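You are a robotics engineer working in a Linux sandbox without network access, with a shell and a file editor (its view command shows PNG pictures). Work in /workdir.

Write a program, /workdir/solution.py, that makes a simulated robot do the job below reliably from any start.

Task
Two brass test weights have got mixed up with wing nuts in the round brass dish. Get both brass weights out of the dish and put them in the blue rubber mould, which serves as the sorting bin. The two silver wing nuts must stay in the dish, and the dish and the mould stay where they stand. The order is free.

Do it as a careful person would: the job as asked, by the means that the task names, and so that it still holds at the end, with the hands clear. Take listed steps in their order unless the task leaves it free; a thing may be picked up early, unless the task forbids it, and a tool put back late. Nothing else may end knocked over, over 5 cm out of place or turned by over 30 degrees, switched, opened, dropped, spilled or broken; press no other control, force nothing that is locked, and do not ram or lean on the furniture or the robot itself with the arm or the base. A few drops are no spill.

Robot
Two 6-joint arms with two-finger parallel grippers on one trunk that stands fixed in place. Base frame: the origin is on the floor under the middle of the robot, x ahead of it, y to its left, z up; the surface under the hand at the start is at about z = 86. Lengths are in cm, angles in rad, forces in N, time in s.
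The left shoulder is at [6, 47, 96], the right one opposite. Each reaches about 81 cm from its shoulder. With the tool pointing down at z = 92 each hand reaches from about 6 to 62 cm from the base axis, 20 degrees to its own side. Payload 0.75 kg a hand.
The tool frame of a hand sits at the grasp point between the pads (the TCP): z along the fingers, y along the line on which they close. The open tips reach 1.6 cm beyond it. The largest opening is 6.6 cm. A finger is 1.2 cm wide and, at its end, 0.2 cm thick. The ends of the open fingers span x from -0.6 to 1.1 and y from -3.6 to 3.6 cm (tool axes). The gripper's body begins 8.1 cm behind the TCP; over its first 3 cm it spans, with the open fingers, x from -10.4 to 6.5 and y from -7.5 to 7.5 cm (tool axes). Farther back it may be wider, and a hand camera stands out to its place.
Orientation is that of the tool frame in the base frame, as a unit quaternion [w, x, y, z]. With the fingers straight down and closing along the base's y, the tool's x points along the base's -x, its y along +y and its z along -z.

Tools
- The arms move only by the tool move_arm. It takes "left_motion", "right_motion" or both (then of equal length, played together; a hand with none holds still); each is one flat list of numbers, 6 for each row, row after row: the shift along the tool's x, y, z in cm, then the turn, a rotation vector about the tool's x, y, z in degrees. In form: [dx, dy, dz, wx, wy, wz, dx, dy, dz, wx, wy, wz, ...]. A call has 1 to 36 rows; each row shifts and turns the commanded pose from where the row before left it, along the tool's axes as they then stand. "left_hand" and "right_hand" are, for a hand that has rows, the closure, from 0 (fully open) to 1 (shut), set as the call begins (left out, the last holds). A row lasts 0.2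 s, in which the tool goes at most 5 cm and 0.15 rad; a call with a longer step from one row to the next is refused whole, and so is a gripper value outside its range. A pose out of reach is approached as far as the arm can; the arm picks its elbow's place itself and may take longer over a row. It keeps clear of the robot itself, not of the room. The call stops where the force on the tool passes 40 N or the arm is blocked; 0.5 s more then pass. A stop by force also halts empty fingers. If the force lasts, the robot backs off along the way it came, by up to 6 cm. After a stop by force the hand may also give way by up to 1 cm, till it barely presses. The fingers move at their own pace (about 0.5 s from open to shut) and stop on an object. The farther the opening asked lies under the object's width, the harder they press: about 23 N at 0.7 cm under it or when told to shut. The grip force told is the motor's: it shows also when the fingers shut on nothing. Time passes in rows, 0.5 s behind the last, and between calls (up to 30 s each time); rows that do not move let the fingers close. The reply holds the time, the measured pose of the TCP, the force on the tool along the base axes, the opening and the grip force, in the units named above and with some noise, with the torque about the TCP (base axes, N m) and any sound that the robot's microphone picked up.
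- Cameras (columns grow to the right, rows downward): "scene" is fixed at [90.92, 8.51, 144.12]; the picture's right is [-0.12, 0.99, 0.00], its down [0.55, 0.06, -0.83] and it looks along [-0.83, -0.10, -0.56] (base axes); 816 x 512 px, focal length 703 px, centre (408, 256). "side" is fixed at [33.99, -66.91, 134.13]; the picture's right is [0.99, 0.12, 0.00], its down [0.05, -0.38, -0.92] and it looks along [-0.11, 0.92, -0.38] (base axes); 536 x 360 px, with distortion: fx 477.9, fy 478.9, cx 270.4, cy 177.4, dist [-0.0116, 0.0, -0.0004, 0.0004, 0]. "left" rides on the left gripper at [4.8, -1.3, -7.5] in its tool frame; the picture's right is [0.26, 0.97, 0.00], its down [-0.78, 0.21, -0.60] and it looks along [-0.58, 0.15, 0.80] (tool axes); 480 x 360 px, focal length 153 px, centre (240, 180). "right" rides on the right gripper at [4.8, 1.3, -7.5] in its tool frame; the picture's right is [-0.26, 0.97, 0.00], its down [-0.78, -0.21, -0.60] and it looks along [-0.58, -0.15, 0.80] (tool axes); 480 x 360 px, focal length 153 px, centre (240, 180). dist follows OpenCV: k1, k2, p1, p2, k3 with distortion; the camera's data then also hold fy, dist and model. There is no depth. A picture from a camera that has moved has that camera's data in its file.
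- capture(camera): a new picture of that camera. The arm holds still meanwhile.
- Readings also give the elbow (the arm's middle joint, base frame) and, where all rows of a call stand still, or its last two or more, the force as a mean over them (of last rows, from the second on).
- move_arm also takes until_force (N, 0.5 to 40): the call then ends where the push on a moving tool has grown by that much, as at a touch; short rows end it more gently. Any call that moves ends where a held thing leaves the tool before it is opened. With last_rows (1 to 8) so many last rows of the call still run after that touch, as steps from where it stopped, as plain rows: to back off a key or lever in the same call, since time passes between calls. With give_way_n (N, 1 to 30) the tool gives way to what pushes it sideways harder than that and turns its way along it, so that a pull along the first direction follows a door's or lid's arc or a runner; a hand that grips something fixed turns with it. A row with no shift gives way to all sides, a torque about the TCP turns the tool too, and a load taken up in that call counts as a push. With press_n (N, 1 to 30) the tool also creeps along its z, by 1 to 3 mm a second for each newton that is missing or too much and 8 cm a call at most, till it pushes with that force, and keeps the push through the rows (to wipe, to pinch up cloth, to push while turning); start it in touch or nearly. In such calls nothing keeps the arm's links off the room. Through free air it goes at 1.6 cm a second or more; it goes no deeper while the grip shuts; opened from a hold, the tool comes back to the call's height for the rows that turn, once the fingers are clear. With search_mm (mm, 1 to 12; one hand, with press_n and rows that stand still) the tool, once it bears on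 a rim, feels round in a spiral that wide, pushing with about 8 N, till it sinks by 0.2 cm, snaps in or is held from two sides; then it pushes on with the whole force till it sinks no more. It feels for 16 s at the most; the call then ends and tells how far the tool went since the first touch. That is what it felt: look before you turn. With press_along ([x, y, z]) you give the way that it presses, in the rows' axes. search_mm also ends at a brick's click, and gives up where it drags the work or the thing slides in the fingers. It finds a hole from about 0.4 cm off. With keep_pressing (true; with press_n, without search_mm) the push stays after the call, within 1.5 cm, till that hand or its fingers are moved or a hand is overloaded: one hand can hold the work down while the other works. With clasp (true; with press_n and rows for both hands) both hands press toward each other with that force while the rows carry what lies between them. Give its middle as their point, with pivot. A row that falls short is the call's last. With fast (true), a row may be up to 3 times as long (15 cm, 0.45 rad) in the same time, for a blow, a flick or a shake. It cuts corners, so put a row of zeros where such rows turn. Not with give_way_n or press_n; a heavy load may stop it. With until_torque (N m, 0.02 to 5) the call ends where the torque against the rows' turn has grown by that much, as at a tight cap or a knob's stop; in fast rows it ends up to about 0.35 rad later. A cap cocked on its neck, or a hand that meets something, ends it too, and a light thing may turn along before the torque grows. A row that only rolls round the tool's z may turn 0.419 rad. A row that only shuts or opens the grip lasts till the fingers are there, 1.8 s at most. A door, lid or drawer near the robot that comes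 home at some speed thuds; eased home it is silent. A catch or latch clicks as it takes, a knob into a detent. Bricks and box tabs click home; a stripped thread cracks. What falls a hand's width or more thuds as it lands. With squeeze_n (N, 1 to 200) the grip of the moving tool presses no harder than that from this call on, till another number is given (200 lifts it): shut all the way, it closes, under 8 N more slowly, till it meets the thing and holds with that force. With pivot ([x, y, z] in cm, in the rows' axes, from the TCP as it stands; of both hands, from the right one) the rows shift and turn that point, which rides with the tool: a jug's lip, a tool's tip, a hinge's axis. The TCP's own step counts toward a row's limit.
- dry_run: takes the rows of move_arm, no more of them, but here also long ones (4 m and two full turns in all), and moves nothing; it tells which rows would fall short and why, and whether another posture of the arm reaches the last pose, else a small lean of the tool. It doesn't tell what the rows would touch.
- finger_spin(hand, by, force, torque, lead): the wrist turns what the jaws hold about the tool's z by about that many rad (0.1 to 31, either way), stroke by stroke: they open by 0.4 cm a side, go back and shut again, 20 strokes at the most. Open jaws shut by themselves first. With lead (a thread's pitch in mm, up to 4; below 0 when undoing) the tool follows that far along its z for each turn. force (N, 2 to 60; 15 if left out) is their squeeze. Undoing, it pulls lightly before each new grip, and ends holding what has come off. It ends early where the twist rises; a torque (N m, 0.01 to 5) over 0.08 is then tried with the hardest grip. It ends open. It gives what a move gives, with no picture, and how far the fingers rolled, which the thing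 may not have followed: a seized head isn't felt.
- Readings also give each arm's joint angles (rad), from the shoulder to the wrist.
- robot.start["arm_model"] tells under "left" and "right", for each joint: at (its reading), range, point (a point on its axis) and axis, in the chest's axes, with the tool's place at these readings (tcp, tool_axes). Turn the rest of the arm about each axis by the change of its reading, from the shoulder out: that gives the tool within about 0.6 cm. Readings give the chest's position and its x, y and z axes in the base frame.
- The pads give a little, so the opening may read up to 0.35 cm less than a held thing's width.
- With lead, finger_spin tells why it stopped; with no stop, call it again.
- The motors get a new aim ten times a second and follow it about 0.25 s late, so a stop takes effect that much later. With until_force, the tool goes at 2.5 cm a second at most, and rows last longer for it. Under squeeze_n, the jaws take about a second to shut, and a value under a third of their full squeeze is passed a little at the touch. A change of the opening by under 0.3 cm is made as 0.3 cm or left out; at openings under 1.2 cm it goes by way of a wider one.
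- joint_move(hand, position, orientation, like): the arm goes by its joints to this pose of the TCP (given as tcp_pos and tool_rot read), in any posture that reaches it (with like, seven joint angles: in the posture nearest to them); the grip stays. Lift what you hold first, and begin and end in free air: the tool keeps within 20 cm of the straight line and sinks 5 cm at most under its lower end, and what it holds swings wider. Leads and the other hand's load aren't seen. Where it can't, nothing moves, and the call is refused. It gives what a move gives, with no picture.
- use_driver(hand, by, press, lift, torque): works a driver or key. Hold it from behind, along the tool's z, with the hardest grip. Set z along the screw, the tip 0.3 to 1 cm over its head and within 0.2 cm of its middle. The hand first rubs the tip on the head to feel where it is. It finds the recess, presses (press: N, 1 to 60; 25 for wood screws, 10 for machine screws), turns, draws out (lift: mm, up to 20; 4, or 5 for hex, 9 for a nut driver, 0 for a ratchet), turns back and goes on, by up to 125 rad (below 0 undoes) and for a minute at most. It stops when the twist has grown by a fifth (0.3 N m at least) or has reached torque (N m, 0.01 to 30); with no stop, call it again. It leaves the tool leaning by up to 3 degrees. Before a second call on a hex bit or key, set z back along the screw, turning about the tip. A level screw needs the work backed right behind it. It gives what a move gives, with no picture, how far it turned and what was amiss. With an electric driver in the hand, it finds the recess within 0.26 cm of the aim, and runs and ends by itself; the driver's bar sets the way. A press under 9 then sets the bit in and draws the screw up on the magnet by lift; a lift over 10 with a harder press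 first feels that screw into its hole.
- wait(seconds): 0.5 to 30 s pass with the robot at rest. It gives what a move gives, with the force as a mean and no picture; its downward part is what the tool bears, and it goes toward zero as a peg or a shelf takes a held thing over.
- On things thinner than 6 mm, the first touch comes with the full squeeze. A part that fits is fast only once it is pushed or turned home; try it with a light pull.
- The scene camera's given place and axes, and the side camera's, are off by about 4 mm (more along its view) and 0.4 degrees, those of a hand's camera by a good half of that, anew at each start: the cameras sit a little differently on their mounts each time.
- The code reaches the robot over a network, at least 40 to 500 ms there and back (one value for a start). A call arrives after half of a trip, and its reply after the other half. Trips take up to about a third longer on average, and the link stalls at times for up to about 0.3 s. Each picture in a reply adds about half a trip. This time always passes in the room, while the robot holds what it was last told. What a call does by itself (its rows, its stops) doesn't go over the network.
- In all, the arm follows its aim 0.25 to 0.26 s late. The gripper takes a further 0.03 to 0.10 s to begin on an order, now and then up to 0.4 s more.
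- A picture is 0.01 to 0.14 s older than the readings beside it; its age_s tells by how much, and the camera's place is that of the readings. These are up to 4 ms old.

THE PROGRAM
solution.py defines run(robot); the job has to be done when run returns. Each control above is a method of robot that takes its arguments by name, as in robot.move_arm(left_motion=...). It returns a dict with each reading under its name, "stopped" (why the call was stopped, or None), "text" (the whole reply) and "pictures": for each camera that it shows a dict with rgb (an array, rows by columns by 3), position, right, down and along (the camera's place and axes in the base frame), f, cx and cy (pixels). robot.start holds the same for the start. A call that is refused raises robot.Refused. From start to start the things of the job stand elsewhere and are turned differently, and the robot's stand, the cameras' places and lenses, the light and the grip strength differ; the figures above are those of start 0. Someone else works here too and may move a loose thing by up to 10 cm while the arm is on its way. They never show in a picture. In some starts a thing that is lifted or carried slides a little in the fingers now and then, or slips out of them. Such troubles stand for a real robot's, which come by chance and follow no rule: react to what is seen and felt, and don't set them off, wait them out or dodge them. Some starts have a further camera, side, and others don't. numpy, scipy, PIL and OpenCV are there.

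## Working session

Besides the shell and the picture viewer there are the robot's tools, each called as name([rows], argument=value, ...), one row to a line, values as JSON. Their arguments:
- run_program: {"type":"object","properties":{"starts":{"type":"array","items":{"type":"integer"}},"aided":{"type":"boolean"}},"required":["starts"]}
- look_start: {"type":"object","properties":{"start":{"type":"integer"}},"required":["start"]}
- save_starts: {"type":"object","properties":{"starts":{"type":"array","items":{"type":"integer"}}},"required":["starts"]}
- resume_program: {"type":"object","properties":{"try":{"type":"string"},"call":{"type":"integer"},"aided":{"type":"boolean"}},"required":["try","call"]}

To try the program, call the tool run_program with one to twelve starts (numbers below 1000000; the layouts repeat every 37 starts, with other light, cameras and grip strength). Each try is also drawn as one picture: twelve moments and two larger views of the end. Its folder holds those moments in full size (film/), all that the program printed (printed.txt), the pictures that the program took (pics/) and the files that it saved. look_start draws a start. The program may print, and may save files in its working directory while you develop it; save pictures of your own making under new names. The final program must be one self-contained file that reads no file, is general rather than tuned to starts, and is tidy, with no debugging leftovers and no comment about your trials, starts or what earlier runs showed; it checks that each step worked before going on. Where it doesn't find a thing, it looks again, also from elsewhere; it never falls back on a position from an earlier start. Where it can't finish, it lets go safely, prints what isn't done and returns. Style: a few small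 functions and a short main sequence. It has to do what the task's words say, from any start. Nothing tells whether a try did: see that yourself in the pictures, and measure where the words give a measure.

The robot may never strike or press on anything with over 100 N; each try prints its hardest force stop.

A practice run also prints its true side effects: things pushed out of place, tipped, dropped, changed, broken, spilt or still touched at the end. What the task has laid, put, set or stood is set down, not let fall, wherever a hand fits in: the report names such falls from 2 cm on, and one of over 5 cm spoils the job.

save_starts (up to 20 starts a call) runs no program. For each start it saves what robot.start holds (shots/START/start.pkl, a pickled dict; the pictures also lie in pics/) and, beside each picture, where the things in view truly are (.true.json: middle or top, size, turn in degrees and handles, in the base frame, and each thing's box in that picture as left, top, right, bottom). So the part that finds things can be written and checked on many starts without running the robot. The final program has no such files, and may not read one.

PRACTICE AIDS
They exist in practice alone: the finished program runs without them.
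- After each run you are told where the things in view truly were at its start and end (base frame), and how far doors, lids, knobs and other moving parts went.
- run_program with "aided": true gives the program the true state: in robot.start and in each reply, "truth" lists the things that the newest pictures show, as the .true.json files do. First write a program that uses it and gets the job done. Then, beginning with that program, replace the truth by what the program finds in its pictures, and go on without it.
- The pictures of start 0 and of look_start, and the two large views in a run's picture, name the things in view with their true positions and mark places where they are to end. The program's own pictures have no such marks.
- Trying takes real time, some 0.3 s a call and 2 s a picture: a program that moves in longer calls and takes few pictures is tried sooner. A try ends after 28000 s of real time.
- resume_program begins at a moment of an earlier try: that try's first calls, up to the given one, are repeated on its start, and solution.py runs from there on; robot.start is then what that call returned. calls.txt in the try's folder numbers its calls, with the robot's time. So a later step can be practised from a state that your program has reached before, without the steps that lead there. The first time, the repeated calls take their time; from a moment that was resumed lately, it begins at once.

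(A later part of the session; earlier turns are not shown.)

```bash
cd /workdir && sed -n 330,760p dev/main.py
```

```text
        self.eye = np.array(picture["position"], float)
        self.axes = np.array([picture["right"], picture["down"], picture["along"]], float)
        self.pivot, self.level, self.slack = self.eye, np.zeros(3), np.array([0.4, 0.007, 0.007])
        self.light = cv2.GaussianBlur(np.log(rgb.astype(np.float32) + 25), (0, 0), 0.8)
        slope = (cv2.Sobel(self.light, -1, 1, 0) + 1j * cv2.Sobel(self.light, -1, 0, 1)) / 8
        size = np.linalg.norm(slope, axis=-1)
        field = (slope ** 2).sum(-1) / (size + 1e-4) / (cv2.GaussianBlur(size, (0, 0), 3) + 0.02)
        self.field = np.dstack([field.real, field.imag]).astype(np.float32)  # edges, by their doubled angle
        self.clear, self.blurred = np.ones(size.shape, np.float32), {}
        smooth = cv2.GaussianBlur(rgb, (0, 0), 1).astype(np.float32) / 255
        hue, saturation, value = cv2.split(cv2.cvtColor(smooth, cv2.COLOR_RGB2HSV))
        red, _, blue = cv2.split(smooth)
        self.masks = {"blue": (abs(hue - 200) < 17) & (saturation > 0.35) & (value > 0.15),
                      "brass": (abs(hue - 42) < 16) & (saturation > 0.5) & (value > 0.1),
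                      "grey": (blue > 0.78 * red) & (red < 0.75),
                      "silver": ndimage.binary_dilation(rgb[..., 2] > 0.85 * rgb[..., 1], iterations=2)}

    def levelled(self, level):
        turn = tilt_of(level) @ tilt_of(self.level).T
        view = copy.copy(self)
        view.level, view.pivot = level, self.pivot + (level - self.level)[..., :1] * UP
        view.eye = view.pivot + turn @ (self.eye - self.pivot)
        view.axes = self.axes @ np.swapaxes(turn, -1, -2)
        if level.ndim > 1:
            view.eye = view.eye[:, None]
        return view

    def without(self, mask, margin=2):
        view = copy.copy(self)
        view.clear = self.clear * (1 - cv2.dilate(np.float32(mask), np.ones((2 * margin + 1,) * 2)))
        view.blurred = {}
        return view

    def project(self, points):
        local = (points - self.eye) @ np.swapaxes(self.axes, -1, -2)
        return self.centre + self.f * (local[..., 0] + 1j * local[..., 1]) / np.maximum(local[..., 2], 1e-3)

    def cover(self, points):
        """The pixels that the convex hull of the points covers."""
        pixels = self.project(points.reshape(-1, 3))
        corners = np.clip(np.c_[pixels.real, pixels.imag], -3000, 3000).round().astype(np.int32)
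        return cv2.fillConvexPoly(np.zeros_like(self.clear), cv2.convexHull(corners), 1) > 0

    def sample(self, image, pixels):
        block = np.pad(pixels.ravel(), (0, 1000 - pixels.size % 1000)).reshape(-1, 1000)
        x, y = (np.clip(part, -9, 9999).astype(np.float32) for part in (block.real, block.imag))
        values = cv2.remap(np.float32(image), x, y, cv2.INTER_LINEAR).reshape(block.size, -1)
        return values[:pixels.size].reshape(pixels.shape + image.shape[2:])

    def shows(self, mask, points):
        return self.sample(mask * self.clear, self.project(points)) > 0.5

    def trace(self, outline):
        points, steps = outline
        pixels = self.project(points)
        along = self.project(points + 0.01 * steps) - pixels
        return pixels, 1j * np.exp(1j * np.angle(along)), np.minimum(100 * abs(along), 8)

    def edge(self, pixels, normals, blur):
        if blur not in self.blurred:
            field = self.field * self.clear[..., None]
            self.blurred[blur] = cv2.GaussianBlur(field, (0, 0), blur) * (1 + blur ** 2 / 2) ** 0.5
        field, doubled = self.sample(self.blurred[blur], pixels), normals ** 2
        return field[..., 0] * doubled.real + field[..., 1] * doubled.imag

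    def evidence(self, outline, blur):
        """The summed edge strength along an outline, its length in view and its whole length."""
        pixels, normals, lengths = self.trace(outline)
        seen = lengths * self.sample(self.clear, pixels)
        return dot(np.minimum(self.edge(pixels, normals, blur), 1.2), seen), seen.sum(-1), lengths.sum(-1)

    def match(self, outline, blur, least):
        """Mean edge strength along an outline, marked down where under the least share of it is in view."""
        total, seen, length = self.evidence(outline, blur)
        return total / np.maximum(seen, least * length + 1)


def likely_poses(view, outline, poses, blur, spacing, least):
    parts = np.array_split(poses, len(poses) // 1000 + 1)
    values = np.concatenate([view.match(outline(part, view.eye), blur, least) for part in parts])
    found = []
    while len(found) < 16 and np.isfinite(values.max()):
        found.append(poses[values.argmax()])
        values[np.linalg.norm(poses - found[-1], axis=1) < spacing] = -np.inf
    return np.array(found)


def align(view, outline, guesses, spread, widest, least, doubt=lambda poses: 0):
    """Pull each guess and the view's level onto the nearest edges; give the best level, pose and match."""
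    def trace(states):
        seen = view.levelled(states[:, :3])
        return seen.trace(outline(states[:, 3:], seen.eye))

    first = pairs(view.level[None], guesses)
    states, stiffness = first.copy(), 1 / np.square(spread)
    for width in np.r_[np.geomspace(widest, 1, 4 + int(widest)), 1, 1]:
        pixels, normals, lengths = trace(states)
        offsets = np.linspace(-2, 2, 21) * width
        beside = pixels[..., None] + offsets * normals[..., None]
        strength = view.edge(beside, normals[..., None], 0.6 if width < 4 else 1.5)
        pull = np.maximum(strength, 0) ** 3 * np.exp(-0.5 * (offsets / width) ** 2)
        shift = dot(pull, offsets) / (pull.sum(-1) + 1e-9)
        trust = lengths / 5 * np.minimum(pull.max(-1), 0.5) / (width ** 2 + 2 * shift ** 2)
        slopes = np.stack([((trace(states + step)[0] - pixels) / normals).real * 1e4
                           for step in 1e-4 * np.eye(len(spread))], 1)
        normal = slopes * trust[:, None] @ slopes.transpose(0, 2, 1) + np.diag(stiffness)
        push = dot(slopes, (trust * shift)[:, None]) - stiffness * (states - first)
        states += np.linalg.solve(normal, push[..., None])[..., 0]
    seen = view.levelled(states[:, :3])
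    scores = seen.match(outline(states[:, 3:], seen.eye), 0.6, least) - doubt(states[:, 3:])
    return states[scores.argmax(), :3], states[scores.argmax(), 3:], scores.max()


RIGID = np.full(3, 1e-4)


def find_vessel(view, expected, reach):
    """The vessel within a reach of the expected one, or None, and the view levelled against it."""
    kind, places = type(expected), disc(expected.middle, reach, 0.6)
    mouths = places[:, None] + disc(np.zeros(2), kind.half[1], kind.half[1] / 3)
    places = places[view.shows(view.masks[kind.colour], vec(mouths[..., 0], mouths[..., 1], kind.rim)).mean(1) > 0.15]
    if len(places):
        guesses = np.r_[[expected.pose], likely_poses(view, kind.outline, pairs(places, kind.turns), 5.0, 1.0, 0.4)]
        spread = np.r_[view.slack, 2, 2, 0.2][:3 + len(expected.pose)]
        level, pose, score = align(view, kind.outline, guesses, spread, 6, 0.4,
                                   lambda poses: 0.05 * np.minimum(apart(poses, expected.middle), 3))
        dbg(f"      {kind.name} {pose} level {level[0]:.2f} {np.degrees(level[1:]).round(1)} score {score:.2f}")  # DBG
        if score > GOOD_MATCH:
            return kind(pose), view.levelled(level)
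    return None, view


def end_for_end(view, weight):
    """The weight with its knob at the other end, if it lies and the view speaks for that."""
    both_ways = pairs(weight.middle[None], np.outer((1, -1), weight.axis))
    total, seen, _ = view.evidence(weight.outline(both_ways, view.eye), 1.0)
    as_it_is, turned_round = total - 0.3 * seen
    return weight if weight.upright or turned_round < as_it_is + 2 else replace(weight, axis=-weight.axis)


def fit(view, model, places, floor):
    """The best pose at any of the places for a thing that stands or lies as the model does."""
    middles = vec(*places.T, model.resting(floor).middle[2])
    poses = pairs(middles[view.shows(1, middles)], UP[None] if model.upright else heading(ring(18)))
    poses = poses[model.doubt(view, poses) < 0.25]
    if not len(poses):
        return model
    guesses = likely_poses(view, model.outline, poses, 1.5, 0.6, 0.8)
    spread = np.r_[RIGID, 0.5, 0.5, 0.1, [0.02] * 3 if model.upright else [0.2, 0.2, 0.03]]
    _, pose, score = align(view, model.outline, guesses, spread, 2, 0.8, lambda poses: model.doubt(view, poses))
    return end_for_end(view, replace(model, middle=pose[:3], axis=unit(pose[3:]), score=score))


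def find_things(view, models, places, floor):
    """The things that are at any of the places, the clearest first, and of each name one at most."""
    fits = [fit(view, model, places, floor) for model in models]
    best = max(fits, key=lambda thing: thing.score, default=None)
    if best and best.score > 0.3: dbg("      found", [round(float(w.score), 2) for w in fits], best.name, best.middle, best.axis)  # DBG
    if not best or best.score < best.least_score:
        return []
    others = [model for model in models if model.name != best.name]
    return [best] + find_things(view.without(view.cover(best.hull())), others, places, floor)


def find_weights(view, names, places, floor):
    return find_things(view, [Weight(name, UP, axis) for name in names for axis in (UP, heading(0))], places, floor)


def find_nuts(view, dish):
    return find_things(view, [Nut(name, UP, heading(0)) for name in NUTS], disc(dish.middle, 5.7, 0.33), dish.floor)


def track_weight(view, weight, slack, rise, lean):
    """The weight as this view shows it, close to where it is expected."""
    steps = np.arange(-slack, slack + 0.1, 0.2)
    axes = unit(weight.axis + np.outer([0] if weight.upright else [-0.3, 0, 0.3], np.cross(UP, weight.axis)))
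    poses = pairs(weight.middle + grid(steps, steps, (-rise, 0, rise)), axes)
    guesses = likely_poses(view, weight.outline, poses, 1.5, 0.3, 0.6)
    _, pose, score = align(view, weight.outline, guesses, np.r_[RIGID, 0.5, 0.5, rise, [lean] * 3], 3, 0.6)
    dbg(f"      track {weight.name} by {pose[:3] - weight.middle} axis {unit(pose[3:])} score {score:.2f}")  # DBG
    return end_for_end(view, Weight(weight.name, pose[:3], unit(pose[3:]), score))


def find_bench(view, seeds):
    """The pixels of the smooth, wood-coloured patches in which many of the seed points lie."""
    plain = cv2.medianBlur(view.rgb, 7).astype(np.float32)
    red, green, blue = cv2.split(plain)
    slope = np.linalg.norm(cv2.morphologyEx(np.log(plain + 25), cv2.MORPH_GRADIENT, np.ones((3, 3))), axis=-1)
    wood = (red > 100) & (red > 0.97 * green) & (green > np.where(red < 235, 1.12, 1.02) * blue)
    patches, count = ndimage.label(wood & (slope < 0.13) & (view.clear > 0.5))
    votes = np.bincount(view.sample(patches, view.project(seeds).round()).astype(int).ravel(), minlength=count + 1)
    votes[0] = 0
    return (votes > 0.15 * votes.max())[patches]


def mount_error(view, pos, rot, width):
    """How far a hand camera sits from its given place, told by the fingers' inner edges."""
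    edges = finger_points(width, np.linspace(1.6, -2.0, 12))[:, ::2]
    tips = np.linspace(edges[:, 0, 0], edges[:, 1, 0], 6, axis=1)
    lines = [line[1:-1] for line in (*edges[0], *edges[1], *tips)]

    def outline(shifts, _):
        return join(*[(pos + (line - shifts[:, None]) @ rot.T, rot @ (line[1] - line[0]), True) for line in lines])

    _, shift, score = align(view, outline, grid(*[(-0.2, 0, 0.2)] * 3), np.r_[RIGID, 0.3, 0.3, 0.3], 4, 1)
    return shift if score > 0.6 else np.zeros(3)


# ---------------------------------------------------------------- moving

class Chain:
    """The joints of an arm, from its model."""

    def __init__(self, model, chest):
        self.used = np.any(model["axis"], axis=1)
        self.at, self.axes, self.points = (np.array(model[key], float)[self.used] for key in ("at", "axis", "point"))
        self.chest, self.tcp = np.array(chest, float), np.array(model["tcp"], float)
        self.tool = Rotation.from_matrix(np.transpose(model["tool_axes"])).as_matrix()

    def forward(self, angles):
        """The tool's position and rotation, and how they change with each joint."""
        rot, shift, axes, points = np.eye(3), self.chest, [], []
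        for axis, point, turn in zip(unit(self.axes), self.points, angles - self.at):
            axes.append(rot @ axis)
            points.append(rot @ point + shift)
            step = cv2.Rodrigues(axes[-1] * turn)[0]
            rot, shift = step @ rot, step @ (shift - points[-1]) + points[-1]
        pos = rot @ self.tcp + shift
        return pos, rot @ self.tool, np.c_[np.cross(axes, pos - np.array(points)), axes].T

    def inverse(self, pos, rot, angles):
        for _ in range(8):
            at, facing, slopes = self.forward(angles)
            step = np.linalg.lstsq(slopes, np.r_[pos - at, turn_between(facing, rot)], rcond=1e-4)[0]
            angles = angles + step / max(abs(step).max() / 0.15, 1)
        return angles


class Arm:
    """One arm. Its poses are true ones: the readings, corrected by the level from its last picture."""

    def __init__(self, robot, name):
        self.robot, self.name, self.reply, self.other = robot, name, robot.start, None
        self.chain = Chain(robot.start["arm_model"][name], robot.start["chest position"])
        self.shoulder = self.chain.chest + self.chain.points[1]
        self.camera = np.array([5.3, 1.3 if name == "right" else -1.3, -8.1])
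        self.level, self.holding, self.aim, self.parked = np.zeros(3), None, None, False
        self.command, self.leads = self.reading(), LEADS
        self.mount = mount_error(View(robot.start["pictures"][name]), *self.reading(), self.width)

    @property
    def width(self):
        return self.reply[f"{self.name}_gripper_width"]

    def reading(self):
        rot = Rotation.from_quat(np.roll(self.reply[f"{self.name}_tool_rot"], -1)).as_matrix()
        return np.array(self.reply[f"{self.name}_tcp_pos"], float), rot

    def angles(self):
        return self.chain.inverse(*self.reading(), np.array(self.reply[f"{self.name}_joint angles"])[self.chain.used])

    def pose(self):
        pos, rot = self.reading()
        return pos + self.level[0] * UP, tilt_of(self.level) @ rot

    def as_read(self, pos, rot):
        return pos - self.level[0] * UP, tilt_of(self.level).T @ rot

    def bearing(self, point):
        return np.arctan2(point[1] - self.shoulder[1], point[0] - self.shoulder[0])

    def wrist(self, pos, rot):
        """Where the wrist is for a pose as read, from the shoulder."""
        return pos - HAND_LENGTH * rot[..., 2] - self.shoulder

    def stretch(self, pos, rot):
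        return np.linalg.norm(self.wrist(*self.as_read(pos, rot)), axis=-1)

    def bend(self, pos, rot):
        """By what angle the hand points below the forearm. A wrist that goes straight flips over."""
        wrist, hand = self.wrist(pos, rot), rot[..., 2]
        forearm = np.arcsin(unit(wrist)[..., 2]) - np.arccos(np.minimum(np.linalg.norm(wrist, axis=-1) / ARM_LENGTH, 1))
        return forearm - np.arctan2(hand[..., 2], dot(hand, unit(wrist * [1, 1, 0])))

    def easy_rotation(self, pos, yaw, most):
        """The steepest rotation, up to the most pitch, with which the arm reaches a place easily."""
        pitches = np.arange(0.15, most, 0.05)
        easy = self.stretch(pos, tool_rotation(yaw, pitches)) < EASY_STRETCH
        return tool_rotation(yaw, pitches[easy].min(initial=most))

    def within_reach(self, pos, rot, limit):
        wrist = self.wrist(pos, rot)
        beyond = np.linalg.norm(wrist[:2]) - np.sqrt(limit ** 2 - wrist[2] ** 2)
        return pos - max(beyond, 0) * unit(wrist * [1, 1, 0])

    def view(self):
        view = View(self.robot.capture(camera=self.name)["pictures"][self.name])
        pos, rot = self.reading()
        view.eye, view.pivot, view.slack = view.eye + rot @ self.mount, pos, np.array([0.4, 0.04, 0.04])
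        for finger in finger_points(self.width, FINGER[:, 0]):
            view = view.without(view.cover(pos + finger @ rot.T), 3)
        return view.levelled(self.level)

    def order(self, control, **arguments):
        try:
            self.reply = control(**arguments)
        except self.robot.Refused as refusal:
            self.command = self.reading()
            raise Setback(f"the {self.name} arm refused to move: {refusal}") from refusal

    def send(self, rows, **options):
        """Play rows and tell whether they ran out.

        A stop sets both arms' commands to their readings. A stretched arm's own friction can read as a push.
        """
        width = self.width
        self.order(self.robot.move_arm, **{f"{self.name}_motion": np.ravel(rows).tolist()}, **options)
        stopped = self.reply["stopped"]
        if stopped:
            self.command, self.other.command = self.reading(), self.other.reading()
            dbg("    STOP", self.stretch(*self.pose()), stopped, self.reply[f"{self.name}_wrist_force"], self.reply["clock"])  # DBG
        if self.holding and self.width < 0.35:
            self.holding = None
            raise Setback("the weight slipped out")
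        if self.holding and self.width < 4 * KNOB < width:
            print("The weight slid down to its knob.")
            dbg("    SLID", width, self.width, self.reply["clock"])  # DBG
            self.holding = self.dangling(self.pose()[1])
        if stopped and self.stretch(*self.pose()) < EASY_STRETCH - 1:
            raise Setback(f"the {self.name} arm stopped: {stopped}")
        return not stopped

    def rows_to(self, pos, rot):
        """Rows that take the commanded pose there."""
        start, frame = self.command
        shift, turn = pos - start, turn_between(frame, rot)
        count = int(max(np.linalg.norm(shift) / 4.8, np.linalg.norm(turn) / 0.145)) + 1
        frames = Rotation.from_rotvec(np.arange(count)[:, None] * turn / count).as_matrix() @ frame
        self.command = pos, rot
        return np.c_[shift @ frames, np.degrees(turn @ frames)] / count

    def glide(self, pos, rot, step):
        """Go straight to a pose as read. Each joint is commanded ahead by what its friction holds it back."""
        start, frame = self.reading()
        turn = turn_between(frame, rot)
        count = int(max(np.linalg.norm(pos - start) / step, np.linalg.norm(turn) / 0.1)) + 1
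        limit = max(EASY_STRETCH, np.linalg.norm(self.wrist(start, frame)), np.linalg.norm(self.wrist(pos, rot)))
        angles = since = self.angles()
        lead, way, rows = self.chain.inverse(*self.command, angles) - angles, np.zeros(6), []
        for share in np.arange(1, count + 1) / count:
            place, facing = start + share * (pos - start), cv2.Rodrigues(share * turn)[0] @ frame
            angles = self.chain.inverse(self.within_reach(place, facing, limit), facing, angles)
            moving = abs(angles - since) > 0.002
            way, since = np.where(moving, np.sign(angles - since), way), np.where(moving, angles, since)
            load = np.r_[1, max(apart(self.wrist(place, facing), np.zeros(2)) / 52, 0.4), np.ones(4)]
            lead = np.select([way < 0, way > 0], load * self.leads, np.clip(lead, *load * self.leads))
            rows.extend(self.rows_to(*self.chain.forward(angles + lead)[:2]))
        self.parked = False
        if all(self.send(rows[first:first + 36]) for first in range(0, len(rows), 36)):
            learned = self.leads + (angles - self.angles()) * (0.4 * abs(way) + 0.2 * np.array([-way, way]))
            self.leads = np.clip(learned, LEADS - LEAD_RANGE, LEADS + LEAD_RANGE)
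        MOVES.append((self.name, pos - start, self.reading()[0] - pos, way, angles - self.angles(), self.leads, self.reply["clock"]))  # DBG

    def go(self, pos, rot, step, tolerance, limit=EASY_STRETCH):
        """Glide till the tool is as near to a pose as it reaches, three times at most; tell whether it is."""
        pos, rot = self.as_read(pos, rot)
        pos, leads = self.within_reach(pos, rot, limit), self.leads
        for tries in range(4):
            at, facing = self.reading()
            there = np.linalg.norm(pos - at) < tolerance
            if tries and step < 1: dbg("      err", at - pos)  # DBG
            if tries == 2 and at[2] > pos[2] + tolerance + 0.45:
                self.leads = leads
                raise Setback(f"the {self.name} hand is blocked on its way down")
            if tries == 3 or there and np.linalg.norm(turn_between(facing, rot)) < 0.02 + tolerance / 10:
                return there
            self.glide(pos, rot, step)

    def rise(self, z):
        if self.pose()[0][2] < Dish.rim + 2:
            self.withdraw()
        pos, rot = self.pose()
        if pos[2] < z and not self.go(vec(*pos[:2], z), rot, 1.0, 1.0) and self.pose()[0][2] < z - 1.5:
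            raise Setback(f"the {self.name} arm cannot rise")

    def dangling(self, rot):
        """The held weight as it would hang from the fingertips by its knob."""
        _, body, height = SIZES[self.holding.name]
        return replace(self.holding, middle=TIPS - (height - 0.5 - body / 2) * rot[2], axis=rot[2])

    def safe_height(self, rot):
        """An empty hand crosses over everything. A weight is carried low, but clears the rims even if it slides."""
        if not self.holding:
            return HIGH
        held, slid = ((weight.hull() @ rot[2]).min() for weight in (self.holding, self.dangling(rot)))
        return max(Dish.rim + 1.5 - held, Dish.rim + 0.6 - slid, TALLEST + 0.5 - self.camera @ rot[2])

    def travel(self, pos, rot):
        """Cross to above a pose."""
        height = max(self.safe_height(rot), self.safe_height(self.pose()[1]))
        if apart(pos, self.pose()[0]) > 5 or np.linalg.norm(turn_between(self.pose()[1], rot)) > 0.4:
            self.rise(height)
            if not self.go(vec(*pos[:2], max(pos[2], height)), rot, 2.0 if self.holding else 3.0, 2.0):
                raise Setback(f"the {self.name} arm is held up")

    def approach(self, pos, rot, height):
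        """Come to a height over a pose. The higher that is, the more the tool may swing out to ease the stretch."""
        over, hinge = pos + height * (UP if self.holding else way_out(rot)), np.cross(heading(self.bearing(pos)), UP)
        swings = Rotation.from_rotvec(np.outer(np.linspace(0, 0.03 * height, 12), hinge)).as_matrix() @ rot
        swing = swings[np.maximum(self.stretch(over, swings), EASY_STRETCH).argmin()]
        self.aim = pos, rot
        self.go(over, swing, 0.9, 0.22 + 0.1 * height, FULL_STRETCH)
        dbg(f"    at +{height}: {self.pose()[0]} stretch {self.stretch(*self.pose()):.2f} t {self.reply['clock']}")  # DBG

    def withdraw(self):
        try:
            self.approach(*self.pose(), HOVER)
        finally:
            self.aim = None

    def grip(self, width):
        self.holding = None
        self.send(np.zeros((3, 6)), **{f"{self.name}_hand": float(np.clip(1 - width / FULL_OPENING, 0, 1))})

    def park(self):
        """Take the hand out of the way. A wrist that has flipped over is brought back to its first posture."""
        if self.parked or self.holding:
            return
        place = vec(24, 0.7 * self.shoulder[1], 108)
        rot = tool_rotation(self.bearing(place), 0.0)
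        self.rise(HIGH)
```

```bash
cd /workdir && sed -n 760,1100p dev/main.py
```

```text
        self.rise(HIGH)
        with suppress(Setback):
            self.go(place, rot, 3.0, 2.0)
        if abs(self.angles()[3]) > np.pi / 2:
            self.order(self.robot.joint_move, hand=self.name, position=place.tolist(),
                       orientation=np.roll(Rotation.from_matrix(rot).as_quat(), 1).tolist(),
                       like=list(self.robot.start[f"{self.name}_joint angles"]))
            self.command, self.leads = self.reading(), LEADS
        self.parked = apart(self.pose()[0], place) < 5


# ---------------------------------------------------------------- planning

class Scene:
    """What has been seen: vessels, weights, nuts, and for each cell of the bench how high things may reach there."""
    cells = vec(*np.mgrid[10:91, -60:61], BENCH)

    def __init__(self):
        self.vessels, self.weights, self.failed_poses = {}, {}, []
        self.nuts, self.first_headings, self.nuts_in_view = {}, {}, 0
        self.dish_home = None  # where the dish stood before a finger first went into it
        self.bare, self.tops = np.zeros(self.cells.shape[:2], bool), np.full(self.cells.shape[:2], TALLEST)
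        self.clutter = self.tops.copy()  # the tops of what has been there all along

    def cell(self, points):
        index = np.clip(np.round(points[..., :2] - self.cells[0, 0, :2]), 0, np.array(self.bare.shape) - 1).astype(int)
        return index[..., 0], index[..., 1]

    def vessel_at(self, point):
        return next((vessel for vessel in self.vessels.values() if vessel.outside(point) < 0), None)

    def floor_at(self, point):
        vessel = self.vessel_at(point)
        return vessel.floor if vessel else BENCH

    def missing(self):
        return [name for name in SIZES if name not in self.weights]

    def unsorted(self):
        return [weight for weight in self.weights.values() if not isinstance(self.vessel_at(weight.middle), Mould)]

    def turned_nuts(self):
        return [nut for nut in self.nuts.values() if abs(nut.turn_to(self.first_headings[nut.name])) > 0.44]

    def dish_shifted(self):
        return self.dish_home is not None and apart(self.dish_home, self.vessels[Dish].middle) > 1.8

    def update(self, vessel):
        """Take a vessel's new pose; what was in it goes along."""
        old = self.vessels.get(type(vessel), vessel)
        for things in (self.weights, self.nuts):
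            inside = [thing for thing in things.values() if self.vessel_at(thing.middle) is old]
            things.update((thing.name, thing.moved(vessel.middle - old.middle)) for thing in inside)
        self.vessels[type(vessel)] = vessel

    def hidden(self, view):
        return np.any([view.cover(vessel.hull()) for vessel in self.vessels.values()], 0)

    def only(self, view, vessel):
        """The view cut down to the inside of a vessel or, for None, to the open bench."""
        rest = ~view.cover(vessel.contour(vessel.rim, vessel.wall + 0.15)) if vessel else self.hidden(view)
        return view.without(rest, 1)

    def wood(self, view):
        seeds = [vessel.contour(BENCH, -gap) for vessel in self.vessels.values() for gap in (2, 4, 6)]
        return find_bench(self.only(view, None), np.concatenate(seeds + [self.cells[self.bare][::10]]))

    def chart(self, view):
        """Lower the tops wherever the view looks past them onto the bench or a vessel."""
        wood = self.wood(view)
        for height in range(0, 14, 2):
            low = wood | self.hidden(view) if BENCH + height > Dish.rim else wood
            low = ndimage.binary_erosion(ndimage.binary_closing(low, iterations=2), iterations=3)
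            free = view.shows(low, self.cells + height * UP)
            self.tops = np.minimum(self.tops, np.where(free, BENCH + height, TALLEST))
        self.clutter = np.minimum(self.clutter, self.tops)

    def chart_anew(self, views):
        """Chart the bench from the fixed cameras. Nothing stands on the vessels or before the bench's edge."""
        on_vessel = np.any([vessel.outside(self.cells) < 1.5 for vessel in self.vessels.values()], 0)
        self.bare = np.any([view.shows(self.wood(view), self.cells) for view in views], 0)
        corners = cv2.convexHull(cv2.findNonZero(np.uint8(self.bare | on_vessel)))
        bench = cv2.fillConvexPoly(np.zeros(self.bare.shape), corners, 1)
        self.tops = np.select([on_vessel, (np.cumsum(bench, 0) < 4) & bench.any(0)], [Dish.rim, BENCH], TALLEST)
        for view in views:
            self.chart(view)

    def note_nuts(self, view):
        """Each nut in view is taken for the known one next to it. A hidden one stays where it was last seen."""
        def shifts(names):
            return sum(apart(nut.middle, self.nuts[name].middle) if name in self.nuts else 3
                       for name, nut in zip(names, found))

        found = find_nuts(self.only(view, self.vessels[Dish]), self.vessels[Dish])
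        for name, nut in zip(min(NUTS, NUTS[::-1], key=shifts), found):
            self.nuts[name] = replace(nut, name=name)
            self.first_headings.setdefault(name, nut.axis)
        self.nuts_in_view = len(found)

    def uncovered(self, view, vessel):
        """The view of a vessel's inside or of the bench, without the weights that are known."""
        view = self.only(view, vessel)
        for weight in self.weights.values():
            view = view.without(view.cover(weight.hull()))
        return view

    def look_into(self, view, vessel, names):
        """Note those of the named weights that a view shows in a vessel."""
        places = disc(vessel.middle, 6, 0.33)
        places = places[vessel.outside(places) < -vessel.wall - 0.9]
        for weight in find_weights(self.uncovered(view, vessel), names, places, vessel.floor):
            self.weights[weight.name] = weight

    def recount(self, view, vessel):
        """Find the weights in a vessel anew. One that is hidden from this view stays where it was last seen."""
        before = [self.weights.pop(w.name) for w in list(self.weights.values()) if vessel.outside(w.middle) < 0]
        self.look_into(view, vessel, [weight.name for weight in before])
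        self.look_into(view, vessel, self.missing())
        for old in before:
            replaced = any(w.name == old.name or apart(w.middle, old.middle) < 1.5 for w in self.weights.values())
            if not replaced and self.uncovered(view, vessel).shows(1, old.hull()).mean() < 0.7:
                self.weights[old.name] = old

    def strays(self, view, near, reach):
        """What looks like a missing weight on the bench near a point, with no clutter in the line of sight."""
        view, places = self.uncovered(view, None), vec(*disc(near, reach, 0.33).T, BENCH + 1.2)
        places = places[view.shows(view.masks["brass"] & ~self.wood(view), places)]
        sight = at_height(places[:, None], view.eye, np.arange(BENCH + 1, TALLEST))
        tops = ndimage.maximum_filter(self.clutter, 4)[self.cell(sight)]
        clear = (tops < np.maximum(sight[..., 2], Dish.rim) + 0.5).all(1)
        on_bench = ndimage.binary_dilation(self.bare, iterations=6)[self.cell(places)]
        return find_weights(view, self.missing(), places[clear & on_bench, :2], BENCH)

    def wall_gap(self, points, camera, target):
        """The least gap from each set of points, and from each camera's housing, to the floor and the walls."""
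        z = points[..., 2]
        gaps = [z - self.floor_at(target) + 0.4]
        for vessel in self.vessels.values():
            outside, beside = vessel.outside(points), abs(vessel.outside(camera) + vessel.wall / 2) - vessel.wall / 2
            gaps.append(np.maximum(-outside - vessel.wall if vessel.outside(target) < 0 else outside, z - vessel.rim))
            gaps.append(np.maximum(beside, camera[..., 2] - vessel.rim) - 1.1 + 0 * z)
        return np.min(gaps, axis=(0, 2))

    def risk(self, arm, pos, rot, span, play, thing, goal=None):
        """What speaks against each tool pose at a thing, or with it at a goal: tight gaps, posture, setbacks."""
        pos, rot, load = pos[:, None], rot[:, None], [] if goal is None else [thing.hull()]
        fingers = pos + turned(rot, opened(FINGER_BACKS, span + play))
        sweep = [pos + turned(rot, opened(PADS, span + share * play)) for share in (0, 0.5, 1)]
        body, camera = pos + turned(rot, HAND_BODY), pos + turned(rot, arm.camera)
        gap = self.wall_gap(np.concatenate([fingers, body] + load, 1), camera, goal if load else thing.middle)
        lower = np.concatenate([fingers] + sweep + load, 1)
        upper = np.concatenate([fingers[:, 8::9], body, camera - UP], 1)
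        tops = ndimage.maximum_filter(self.tops, 3)[self.cell(upper)]
        tall = np.clip(tops - np.maximum(upper[..., 2], BENCH + 6), 0, 2).sum(1)
        stretch, bend = arm.stretch(pos, rot)[:, 0], arm.bend(pos, rot)[:, 0]
        cost = (10 * excess(0.8, gap) + 60 * excess(-0.1, gap) + 2 * np.log1p(tall)
                + 0.25 * excess(stretch, 56.5) + 8 * excess(stretch, 58.2) + 1000 * excess(0.4, bend))
        self.info = f"gap {gap[0]:.2f} tall {tall[0]:.1f} stretch {stretch[0]:.1f} bend {bend[0]:.2f} pos {pos[0, 0]}"  # DBG
        for other in (*self.weights.values(), *self.nuts.values()):
            if other.name != thing.name and apart(other.middle, pos).min() < 8:
                near = other.gap(lower).min(1)
                cost += 10 * excess(0.8, near) + 80 * excess(0.35 if isinstance(other, Nut) else 0, near)
                if near[0] < 0.8: self.info = self.info.replace("pos", f"{other.name} {near[0]:.2f} pos")  # DBG
        for place, facing in self.failed_poses:
            cost += 5 * (apart(pos[:, 0], place) < 2) * np.exp(-((rot - facing) ** 2).sum((1, 2, 3)) / 0.3)
        return cost

    def handover_spot(self, arms):
        """A bare place on the bench that both arms reach well, or None."""
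        room = ndimage.distance_transform_edt(self.bare)
        gap = np.min([vessel.outside(self.cells) for vessel in self.vessels.values()], 0)
        reach = np.max([apart(self.cells, arm.shoulder) for arm in arms], 0)
        cost = 0.04 * excess(reach, 58) + 0.3 * excess(9, room) + 0.3 * excess(7, gap)
        cost[room < 3.5] = np.inf
        dbg(f"    handover {self.cells.reshape(-1, 3)[cost.argmin()]} cost {cost.min():.1f} room {room.ravel()[cost.argmin()]:.1f} gap {gap.ravel()[cost.argmin()]:.1f}")  # DBG
        return self.cells.reshape(-1, 3)[cost.argmin()] if np.isfinite(cost.min()) else None


# A grasp: yaw from the arm's bearing, pitch, play of the opening, depth of the fingertips, place across them, roll.
GRASP = [(-1.9, 1.9), (-0.6, 1.0), (0.6, 1.7), (0.55, 2.1), (-0.5, 1.35), (-0.6, 0.6)]
KNOB_GRASP = GRASP[:3] + [(-1, -1)] + GRASP[4:]  # a depth below zero stands for the knob
# A set-down: yaw, pitch, play, height over the floor, x and y from the mould's middle.
SET_DOWN = [(-1.6, 1.6), (-0.6, 1.0), (0.6, 1.2), (0.2, 3.5), (-4.5, 4.5), (-4.5, 4.5)]
# A pinch on a nut's wing: yaw, pitch, opening, roll, and by its sign which wing.
PINCH = [(-1.9, 1.9), (-0.6, 1.0), (1.6, 3.2), (-0.15, 0.15), (-1, 1)]


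def optimise(cost, limits, near=None):
    """The least cost within the limits, or near a point, and where it lies; each round varies the best points."""
    random, (low, high) = np.random.default_rng(0), np.transpose(limits)
    if near is not None:
        low, high = np.clip([near - 0.12 * (high - low), near + 0.12 * (high - low)], low, high)
    points = random.uniform(low, high, (2000, len(low)))
    for _ in range(28 if near is None else 12):
        best = points[np.argsort(cost(points))[:20]]
        parents, one, other = random.choice(best, (3, 400))
        jumps = 0.5 * (high - low) * 0.02 ** random.random((400, 1)) * random.normal(size=parents.shape)
        children = parents + (one - other) * random.random((400, 1)) + jumps * (random.random(parents.shape) < 0.3)
        points = np.r_[best, np.clip(children, low, high)]
    return cost(points[:1])[0], points[0]


def cheapest(plans):
    return min(plans, key=lambda plan: plan[0])


def weight_of_width(width):
    """The weight that alone fills a grip of this width, across or by its ends; or None."""
    return next((name for name, (radius, _, height) in SIZES.items()
                 for size in (2 * radius, height) if -0.25 < width - size < 0.03), None)


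def grasp_pose(arm, weight, grasp):
    """The tool's position and rotation, and the weight's width between the fingers."""
    yaw, pitch, _, depth, across, roll = grasp.T[:len(GRASP)]
    rot = tool_rotation(arm.bearing(weight.middle) + yaw, pitch, 0 if weight.upright else roll)
    _, body, height = SIZES[weight.name]
    if np.all(depth < 0):
        return weight.middle + (height - body / 2) * UP - turned(rot, vec(across, 0, FINGERTIP - 0.8)), rot, 2 * KNOB
    reach = rot[..., 1] @ (weight.hull() - weight.middle).T
    top, tips = body / 2 if weight.upright else 0.3, vec(across, -(reach.max(-1) + reach.min(-1)) / 2, FINGERTIP)
    return weight.middle + (top - depth)[..., None] * way_out(rot) - turned(rot, tips), rot, np.ptp(reach, axis=-1)


def set_down_pose(scene, arm, held, spot, set_down):
    """The tool's position and rotation that put a held weight at a spot on the bench or, for None, in the mould."""
    yaw, pitch, _, drop, x, y = set_down.T
    middle = scene.vessels[Mould].middle if spot is None else spot
    rot = tool_rotation(arm.bearing(middle) + yaw, pitch)
    hull = held.moved(0, rot).hull()
    foot = vec(hull[..., 0].mean(-1), hull[..., 1].mean(-1), hull[..., 2].min(-1))
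    return middle + vec(x * (spot is None), y * (spot is None), drop) - foot, rot


def set_down_cost(scene, arm, held, span, spot, set_downs):
    yaw, pitch, play, drop, x, y = set_downs.T
    pos, rot = set_down_pose(scene, arm, held, spot, set_downs)
    weight = held.moved(pos, rot)
    lean = np.arccos(np.clip(weight.axis[:, 2], -1, 1))
    others = [w.middle for w in scene.weights.values() if w.name != held.name and w not in scene.unsorted()]
    crowding = 0 if spot is not None else 4 - apart(others[0], weight.middle) if others else 2.3 - np.hypot(x, y)
    return (scene.risk(arm, pos, rot, span, play, weight, scene.vessels[Mould].middle if spot is None else spot)
            + 0.2 * yaw ** 2 + (pitch / 0.6) ** 2 - 2 * (play - 1.2) + 1.5 * drop + 8 * excess(drop, 1.2)
            + (np.minimum(lean, abs(lean - np.pi / 2) + 0.1) / 0.2) ** 2 + excess(crowding, 0))


def trip_cost(scene, arm, weight, spot, trips):
    """The cost of each grasp together with its set-down. A lying weight is best taken across, else by its ends."""
    grasps, set_downs = np.hsplit(trips, [len(GRASP)])
    yaw, pitch, play, depth, across, roll = grasps.T
    pos, rot, span = grasp_pose(arm, weight, grasps)
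    radius, body, _ = SIZES[weight.name]
    endwise = (rot[..., 1] @ weight.axis) ** 2
    deepest, narrow = (body - 0.45, 1) if weight.upright else (radius - 0.15, 0.15 + endwise)
    shallow = np.where(depth < 0, 7, 2.5 * (deepest - depth) ** 2 + 15 * excess(1.1, depth))
    cost = (scene.risk(arm, pos, rot, span, play, weight) + 0.2 * yaw ** 2 + (pitch / 0.6) ** 2 + (roll / 0.3) ** 2
            + 2 * (1.7 - play) ** 2 + 20 * excess(1.0, play) + shallow
            + 30 * narrow * (across - 0.4) ** 2 + 100 * endwise * (1 - endwise) + 3 * endwise)
    scene.info1 = scene.info  # DBG
    return cost + set_down_cost(scene, arm, weight.in_hand(pos, rot), span, spot, set_downs)


def plan_trip(scene, arm, weight, spot, near=None):
    """The best trip and its cost. Where room or reach is short, a standing weight is taken by its knob."""
    cost, trip = cheapest(optimise(lambda trips: trip_cost(scene, arm, weight, spot, trips), grasp + SET_DOWN, near)
                          for grasp in ([GRASP, KNOB_GRASP] if weight.upright else [GRASP]))
    if cost < 60: dbg(f"    trip {arm.name} to {spot} cost {cost:.1f}: {np.degrees(trip[[0, 1, 5]]).round()} {trip[2:5]} {scene.info1} -> {np.degrees(trip[6:8]).round()} {trip[8:]} {scene.info}")  # DBG
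    return cost, trip


def plan_set_down(scene, arm, spot, near=None):
    return optimise(lambda ways: set_down_cost(scene, arm, arm.holding, arm.width + 0.1, spot, ways), SET_DOWN, near)
_plan_set_down = plan_set_down  # DBG
def plan_set_down(scene, arm, spot, near=None):  # DBG
    cost, way = _plan_set_down(scene, arm, spot, near)  # DBG
    dbg(f"    set down {arm.name} at {spot} cost {cost:.1f}: {np.degrees(way[:2]).round()} {way[2:]} {scene.info}")  # DBG
    return cost, way  # DBG


def plan_route(scene, arms, weight):
    """The arm, its trip and, where the weight is better taken anew from the bench, the spot for that."""
    routes = [(*plan_trip(scene, arm, weight, None), arm, None) for arm in arms]
    spot = scene.handover_spot(arms) if cheapest(routes)[0] > 10 else None
    if spot is not None and apart(spot, weight.middle) > 5:
        for arm in arms:
            cost, trip = plan_trip(scene, arm, weight, spot)
            if cost < HOPELESS:
                held = weight.in_hand(*grasp_pose(arm, weight, trip)[:2])
                landed = held.moved(*set_down_pose(scene, arm, held, spot, trip[len(GRASP):])).resting(BENCH)
                onward = min(plan_trip(scene, other, landed, None)[0] for other in arms)
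                routes.append((cost + 6 + onward, trip, arm, spot))
    cost, trip, arm, spot = cheapest(routes)
    dbg("    ROUTE", arm.name, spot, [round(float(r[0]), 1) for r in routes])  # DBG
    if cost > HOPELESS:
        raise Setback(f"no arm can bring the {weight.name} weight to the mould")
    return arm, trip, spot


def pinch_pose(arm, nut, pinch):
    yaw, pitch, _, roll, wing = pinch.T
    rot = tool_rotation(arm.bearing(nut.middle) + yaw, pitch, roll)
    return nut.middle + 1.35 * np.sign(wing)[..., None] * nut.axis - rot @ TIPS, rot


def pinch_cost(scene, arm, nut, pinches):
    """Shutting fingers turn a wing their own way, unless it stands too far across them."""
    yaw, pitch, opening, roll, _ = pinches.T
    pos, rot = pinch_pose(arm, nut, pinches)
    wanted = nut.turn_to(scene.first_headings[nut.name])
    gain = np.sign(wanted) * nut.turn_to(np.cross(rot[..., 1], UP))
    return (scene.risk(arm, pos, rot, opening, 0, replace(nut, name="wing")) + 0.2 * yaw ** 2 + (pitch / 0.6) ** 2
            + (roll / 0.2) ** 2 + (3.2 - opening) ** 2
            + 20 * abs(gain - min(abs(wanted), 0.6)) + 300 * excess(gain, 0.6) + HOPELESS * (gain < 0.15))


def plan_pinch(scene, arms, nut):
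    """The arm and the pinch that turn a nut back toward its first heading."""
    cost, pinch, arm = cheapest((*optimise(lambda pinches: pinch_cost(scene, arm, nut, pinches), PINCH), arm)
                                for arm in arms)
    pinch_cost(scene, arm, nut, pinch[None]); dbg(f"    PINCH {nut.middle} {nut.axis} {arm.name} cost {cost:.1f} {pinch} {scene.info}")  # DBG
    if cost > HOPELESS / 2:
        raise Setback("no arm can turn the wing nut back")
    return arm, pinch


# ---------------------------------------------------------------- the job

class Job:
    def __init__(self, robot):
        self.robot, self.scene = robot, Scene()
        left, right = self.arms = [Arm(robot, name) for name in HANDS]
        left.other, right.other = right, left
        self.cameras = [name for name in robot.start["pictures"] if name not in HANDS]
        self.clue = None  # where a weight was last seen or held

    def holder(self):
        return next((arm for arm in self.arms if arm.holding), None)

    def nearest_arm(self, point):
        return min(self.arms, key=lambda arm: apart(arm.shoulder, point))
```

```bash
cd /workdir && sed -n 1100,1424p dev/main.py
```

```text
    def take_turn(self, arm):
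        for other in self.arms:
            if other is not arm:
                other.park()

    def fixed_views(self):
        self.take_turn(None)
        return [View(self.robot.capture(camera=name)["pictures"][name]) for name in self.cameras]

    def overlook(self, arm, point, side):
        """Bring the hand's camera to where it looks down on the point, from the given side."""
        self.take_turn(arm)
        if arm.width < FULL_OPENING - 0.5:
            arm.rise(BENCH + 9)
            arm.grip(FULL_OPENING)
        yaw = arm.bearing(point) + side
        pos = vec(*point[:2], TALLEST - 1 if self.scene.vessel_at(point) else HIGH - 1) - 4 * heading(yaw)
        rot = arm.easy_rotation(pos, yaw, 0.5)
        arm.travel(pos, rot)
        arm.go(pos, rot, 1.5, 1.0)

    def views_of_bench(self, fixed):
        """The fixed views, then as many from the hands as are asked for."""
        yield from fixed
        for y in () if self.holder() else (0, -14, 14):
            point = WORK_MIDDLE + [0, y, 0]
            self.overlook(self.nearest_arm(point), point, 0)
            yield self.nearest_arm(point).view()

    def survey(self):
        """Find the dish and the mould, and chart the bench round them."""
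        fixed = self.fixed_views()
        for kind in (Dish, Mould):
            anywhere = kind(np.r_[WORK_MIDDLE[:2], kind.turns[0]])
            found = (find_vessel(view, anywhere, WORK_RADIUS)[0] for view in self.views_of_bench(fixed))
            vessel = next(filter(None, found), self.scene.vessels.get(kind))
            if not vessel:
                raise Setback(f"the {kind.name} is not in sight")
            self.scene.update(vessel)
        self.scene.chart_anew(fixed)
        if self.clue is None:
            self.clue = self.scene.vessels[Dish].middle

    def look(self, arm, point, reach):
        """A hand picture, levelled against the vessel next to a point, and that vessel if seen within the reach."""
        known = min(self.scene.vessels.values(), key=lambda vessel: vessel.outside(point))
        vessel, view = None, arm.view()
        if view.eye[2] > known.rim + 2.5:
            vessel, view = find_vessel(view, known, reach)
        if vessel:
            self.scene.update(vessel)
            arm.level = view.level
        LOG.append((known.name, {k: v for k, v in view.__dict__.items() if k in ("rgb", "f", "centre", "eye", "axes", "pivot", "level")}, arm.name, arm.pose(), arm.width, [v.pose for v in self.scene.vessels.values()]))  # DBG
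        return view, vessel

    def inspect(self, arm, point, side=0.0):
        """Look for the missing weights at a point. What is seen off to the side is looked at again from above."""
        scene = self.scene
        for _ in range(3):
            expected = scene.vessel_at(point)
            point = expected.middle if expected else point
            dbg(f"  inspect {expected and expected.name} {point} {arm.name} {side} missing {scene.missing()}")  # DBG
            self.overlook(arm, point, side)
            view, vessel = self.look(arm, point, 13)
            if expected and not vessel:
                return
            if expected and apart(vessel.middle, point) > 3:
                point = vessel.middle
                continue
            if expected:
                scene.chart(view)
                if isinstance(vessel, Dish):
                    scene.note_nuts(view)
                scene.recount(view, vessel)
            for weight in scene.strays(view, point, 14)[:1]:
                if expected or apart(weight.middle, point) > 2.5:
                    point = weight.middle
                    break
                scene.weights[weight.name] = weight
            else:
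                return

    def search(self):
        """Look for the missing weights with all cameras; from other sides too, unless one waits to be carried."""
        scene = self.scene
        for side in np.roll(SIDES, len(scene.failed_poses)):
            points = [vessel.middle for vessel in scene.vessels.values()]
            points.sort(key=lambda point: apart(point, self.clue))
            self.visit(points if scene.vessel_at(self.clue) else [self.clue] + points, side)
            for view in self.fixed_views() if scene.missing() else ():
                for vessel, levelled in [find_vessel(view, known, 3.5) for known in scene.vessels.values()]:
                    if vessel:
                        scene.update(vessel)
                        scene.look_into(levelled, vessel, scene.missing())
                self.visit([weight.middle for weight in scene.strays(view, WORK_MIDDLE, WORK_RADIUS)], side)
            if scene.unsorted():
                break

    def visit(self, points, side):
        for point in points:
            if self.scene.missing():
                self.inspect(self.nearest_arm(point), point, side)

    def follow(self, arm, weight, first):
        """The weight in a new hand picture."""
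        scene, inside = self.scene, self.scene.vessel_at(weight.middle)
        view, vessel = self.look(arm, weight.middle, 3.5)
        if first and vessel and isinstance(inside, Dish):
            scene.note_nuts(view)
        expected = scene.weights[weight.name]
        view = scene.only(view, scene.vessel_at(expected.middle))
        if not first and view.shows(1, expected.hull()).mean() < 0.6:
            dbg("      hidden")  # DBG
            return expected
        seen = track_weight(view, expected, slack=1.6 if first and not inside else 0.6,
                            rise=0.1 if vessel else 0.3, lean=0.02 if weight.upright else 0.1)
        if seen.score < GOOD_MATCH - 0.1 or first and inside and not vessel:
            raise Setback(f"the {weight.name} weight is no longer where it was")
        scene.weights[weight.name] = seen
        return seen

    def come_down(self, arm, weight, trip, spot):
        """Bring the open fingers round a weight in steps, with a look after each; give weight and trip anew."""
        arm.travel(*grasp_pose(arm, weight, trip)[:2])
        for height in DESCENT + (0.0,):
            pos, rot, span = grasp_pose(arm, weight, trip)
            if height > 1 and abs(arm.width - span - trip[2]) > 0.3:
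                arm.grip(span + trip[2])
            if np.linalg.norm(arm.pose()[0] - pos) > 0.25:
                arm.approach(pos, rot, height)
                weight = self.follow(arm, weight, height == HOVER)
            if height == HOVER:
                trip = plan_trip(self.scene, arm, weight, spot, trip)[1]
                if self.scene.dish_home is None and isinstance(self.scene.vessel_at(weight.middle), Dish):
                    self.scene.dish_home = self.scene.vessels[Dish].middle
        return weight, trip

    def pick(self, arm, weight, trip, spot):
        """Grip a weight and lift it."""
        self.take_turn(arm)
        self.clue = weight.middle
        weight, trip = self.come_down(arm, weight, trip, spot)
        pos, _, span = grasp_pose(arm, weight, trip)
        opening, miss, held = arm.width, arm.pose()[0] - pos, weight.in_hand(*arm.pose())
        dbg(f"    miss {miss}")  # DBG
        if apart(miss, np.zeros(2)) > 0.6 or miss[2] > max(trip[3] - 0.4, 0.35):
            raise Setback("the fingers did not get round the weight")
        arm.grip(0)
        dbg(f"    gripped {arm.width} span {span:.2f} held {held.middle} {held.axis}")  # DBG
        by_knob = trip[3] < 0 and KNOB < arm.width < 4 * KNOB
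        held.name = weight.name if by_knob else weight_of_width(arm.width)
        if not held.name or abs(arm.width - span + 0.1) > 0.55 and not by_knob:
            arm.grip(opening)
            raise Setback("the grip missed the weight")
        self.scene.weights = {name: w for name, w in self.scene.weights.items() if name not in (weight.name, held.name)}
        arm.holding = held.moved(vec(0, -held.hull()[:, 1].max() / 2 - held.hull()[:, 1].min() / 2, 0))
        arm.withdraw()

    def check_hold(self, arm, view):
        """See how the weight sits in the fingers."""
        seen = track_weight(view, arm.holding.moved(*arm.pose()), 0.4, 0.3, 0.15)
        if seen.score > GOOD_MATCH:
            arm.holding = seen.in_hand(*arm.pose())
        dbg(f"    hold {arm.holding.middle} {arm.holding.axis} width {arm.width}")  # DBG

    def lower(self, arm, spot, way):
        """Bring the held weight down to its place in steps, with a look after each; give the set-down anew."""
        scene = self.scene
        arm.travel(*set_down_pose(scene, arm, arm.holding, spot, way))
        for height in DESCENT:
            arm.approach(*set_down_pose(scene, arm, arm.holding, spot, way), height)
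            place = scene.vessels[Mould].middle if spot is None else spot
            view, vessel = self.look(arm, place, 3.5) if height else (arm.view(), None)
            if spot is None and not vessel and height > 1:
                raise Setback("the mould is no longer where it was")
            self.check_hold(arm, view)
            if height > 1:
                way = plan_set_down(scene, arm, spot, way)[1]
        return way

    def put(self, arm, spot):
        """Set the held weight down at a spot on the bench or, for None, in the mould, and see that it is there."""
        scene = self.scene
        self.take_turn(arm)
        cost, way = plan_set_down(scene, arm, spot)
        if spot is None and cost > HOPELESS / 2:
            spot = scene.handover_spot(self.arms)
            cost, way = plan_set_down(scene, arm, spot)
        if cost > HOPELESS:
            raise Setback("there is no place to set the weight down")
        _, _, play, drop, _, _ = self.lower(arm, spot, way)
        weight = arm.holding.moved(*arm.pose())
        fall = weight.hull()[:, 2].min() - scene.floor_at(weight.middle)
        dbg(f"    release at {weight.middle} {weight.axis} fall {fall:.2f}")  # DBG
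        if fall > drop + 1.0 or spot is None and scene.vessels[Mould].outside(weight.middle) > -1.2:
            raise Setback("the weight did not get down to its place")
        arm.grip(arm.width + 0.1 + play)
        arm.withdraw()
        if spot is None:
            scene.weights[weight.name] = weight.resting(Mould.floor)
        self.clue = weight.middle
        self.inspect(arm, weight.middle)

    def sort_weights(self):
        """Carry weights till none is found outside the mould."""
        for _ in range(ATTEMPTS):
            arm, spot = self.holder(), None
            if not arm:
                self.search()
                if not self.scene.unsorted():
                    return
                weight = max(self.scene.unsorted(), key=lambda w: (not self.scene.vessel_at(w.middle), w.score))
                dbg(f"TRIP {weight.name} {weight.middle} {weight.axis}")  # DBG
                arm, trip, spot = plan_route(self.scene, self.arms, weight)
                self.pick(arm, weight, trip, spot)
            self.put(arm, spot)

    def turn_back(self, nut):
        """Come down on a wing of a nut in steps and pinch it, without lifting the nut."""
        arm, pinch = plan_pinch(self.scene, self.arms, nut)
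        self.take_turn(arm)
        arm.travel(*pinch_pose(arm, nut, pinch))
        arm.grip(pinch[2])
        for height in DESCENT:
            arm.approach(*pinch_pose(arm, nut, pinch), height)
            view, dish = self.look(arm, nut.middle, 3.5)
            if dish:
                self.scene.note_nuts(view)
            seen = self.scene.nuts[nut.name]
            if apart(seen.middle, nut.middle) > 2.5 or abs(seen.axis @ nut.axis) < 0.9 or height == HOVER and not dish:
                raise Setback("the wing nut is no longer where it was")
            nut = replace(nut, middle=seen.middle)
        arm.grip(0)
        dbg(f"    pinched {arm.width}")  # DBG
        arm.grip(pinch[2])
        arm.withdraw()

    def slide_back(self, arm):
        """Push the dish back to where it stood, with shut fingers against the nearer side of its rim."""
        home, middle = self.scene.dish_home, self.scene.vessels[Dish].middle
        way, yaw = unit(home - middle), arm.bearing(middle)
        rim = (Dish.rim - Dish.floor - 1.5) * UP - np.copysign(Dish.corner, way @ heading(yaw)) * way
        start, end = middle + rim - 2.4 * way, home + rim - 0.8 * way
        dbg(f"    SLIDE {middle} to {home}")  # DBG
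        arm.grip(0)
        for tips in (start + HOVER * UP, start, end, end - way):
            rot = arm.easy_rotation(tips, yaw, 0.9)
            arm.go(tips - rot @ TIPS, rot, 0.6, 0.5)
        arm.withdraw()

    def check_dish(self):
        """Look till the dish and both nuts are seen lying as they did; put right what was knocked on the way."""
        scene = self.scene
        arm = self.nearest_arm(scene.vessels[Dish].middle)
        for side in 3 * SIDES:
            self.inspect(arm, scene.vessels[Dish].middle, side)
            if scene.dish_shifted():
                self.slide_back(arm)
            elif scene.turned_nuts():
                self.turn_back(scene.turned_nuts()[0])
            elif scene.nuts_in_view == len(NUTS):
                return

    def back_off(self):
        """Lift the hands clear and forget what may have changed."""
        for arm in self.arms:
            if arm.aim:
                self.scene.failed_poses.append(arm.aim)
            if not arm.parked:
                self.clue, arm.aim = arm.pose()[0], None
                with suppress(Setback):
                    arm.rise(arm.safe_height(arm.pose()[1]))
        for weight in () if self.holder() else self.scene.unsorted():
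            del self.scene.weights[weight.name]

    def let_go(self, arm):
        """Stand a weight that can't be brought home on the bench, or else lower it where it is till it rests."""
        with suppress(Setback):
            self.put(arm, self.scene.handover_spot(self.arms))
        if arm.holding:
            pos, rot = arm.pose()
            drop = arm.holding.moved(pos, rot).hull()[:, 2].min() - self.scene.floor_at(pos)
            with suppress(Setback):
                arm.go(pos - drop * UP, rot, 0.5, 0.5)
            arm.grip(arm.width + 1.0)

    def clear_hands(self):
        with suppress(Setback):
            if self.holder():
                self.let_go(self.holder())
        for arm in self.arms:
            with suppress(Setback):
                arm.park()

    def report(self):
        left = self.scene.missing() + [weight.name for weight in self.scene.unsorted()]
        for name in SIZES:
            print(f"The {name} weight is {'not seen ' if name in left else ''}in the mould.")
        if self.scene.turned_nuts() or self.scene.nuts_in_view < len(NUTS):
            print("A wing nut is not seen lying in the dish as before.")
        if self.scene.dish_shifted():
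            print("The dish is not back where it stood.")


def run(robot):
    job = Job(robot)
    for _ in range(ATTEMPTS):
        try:
            job.survey()
            job.sort_weights()
            job.check_dish()
            break
        except Setback as setback:
            print(f"Looking again: {setback}.")
            dbg("SETBACK", setback)  # DBG
            job.back_off()
    job.clear_hands()
    job.report()


_run = run  # DBG
def run(robot):  # DBG
    try: _run(robot)  # DBG
    finally: pickle.dump((LOG, MOVES), open("log.pkl", "wb")); open("dbg.txt", "w").write("\n".join(TEXT) + "\n")  # DBG
```

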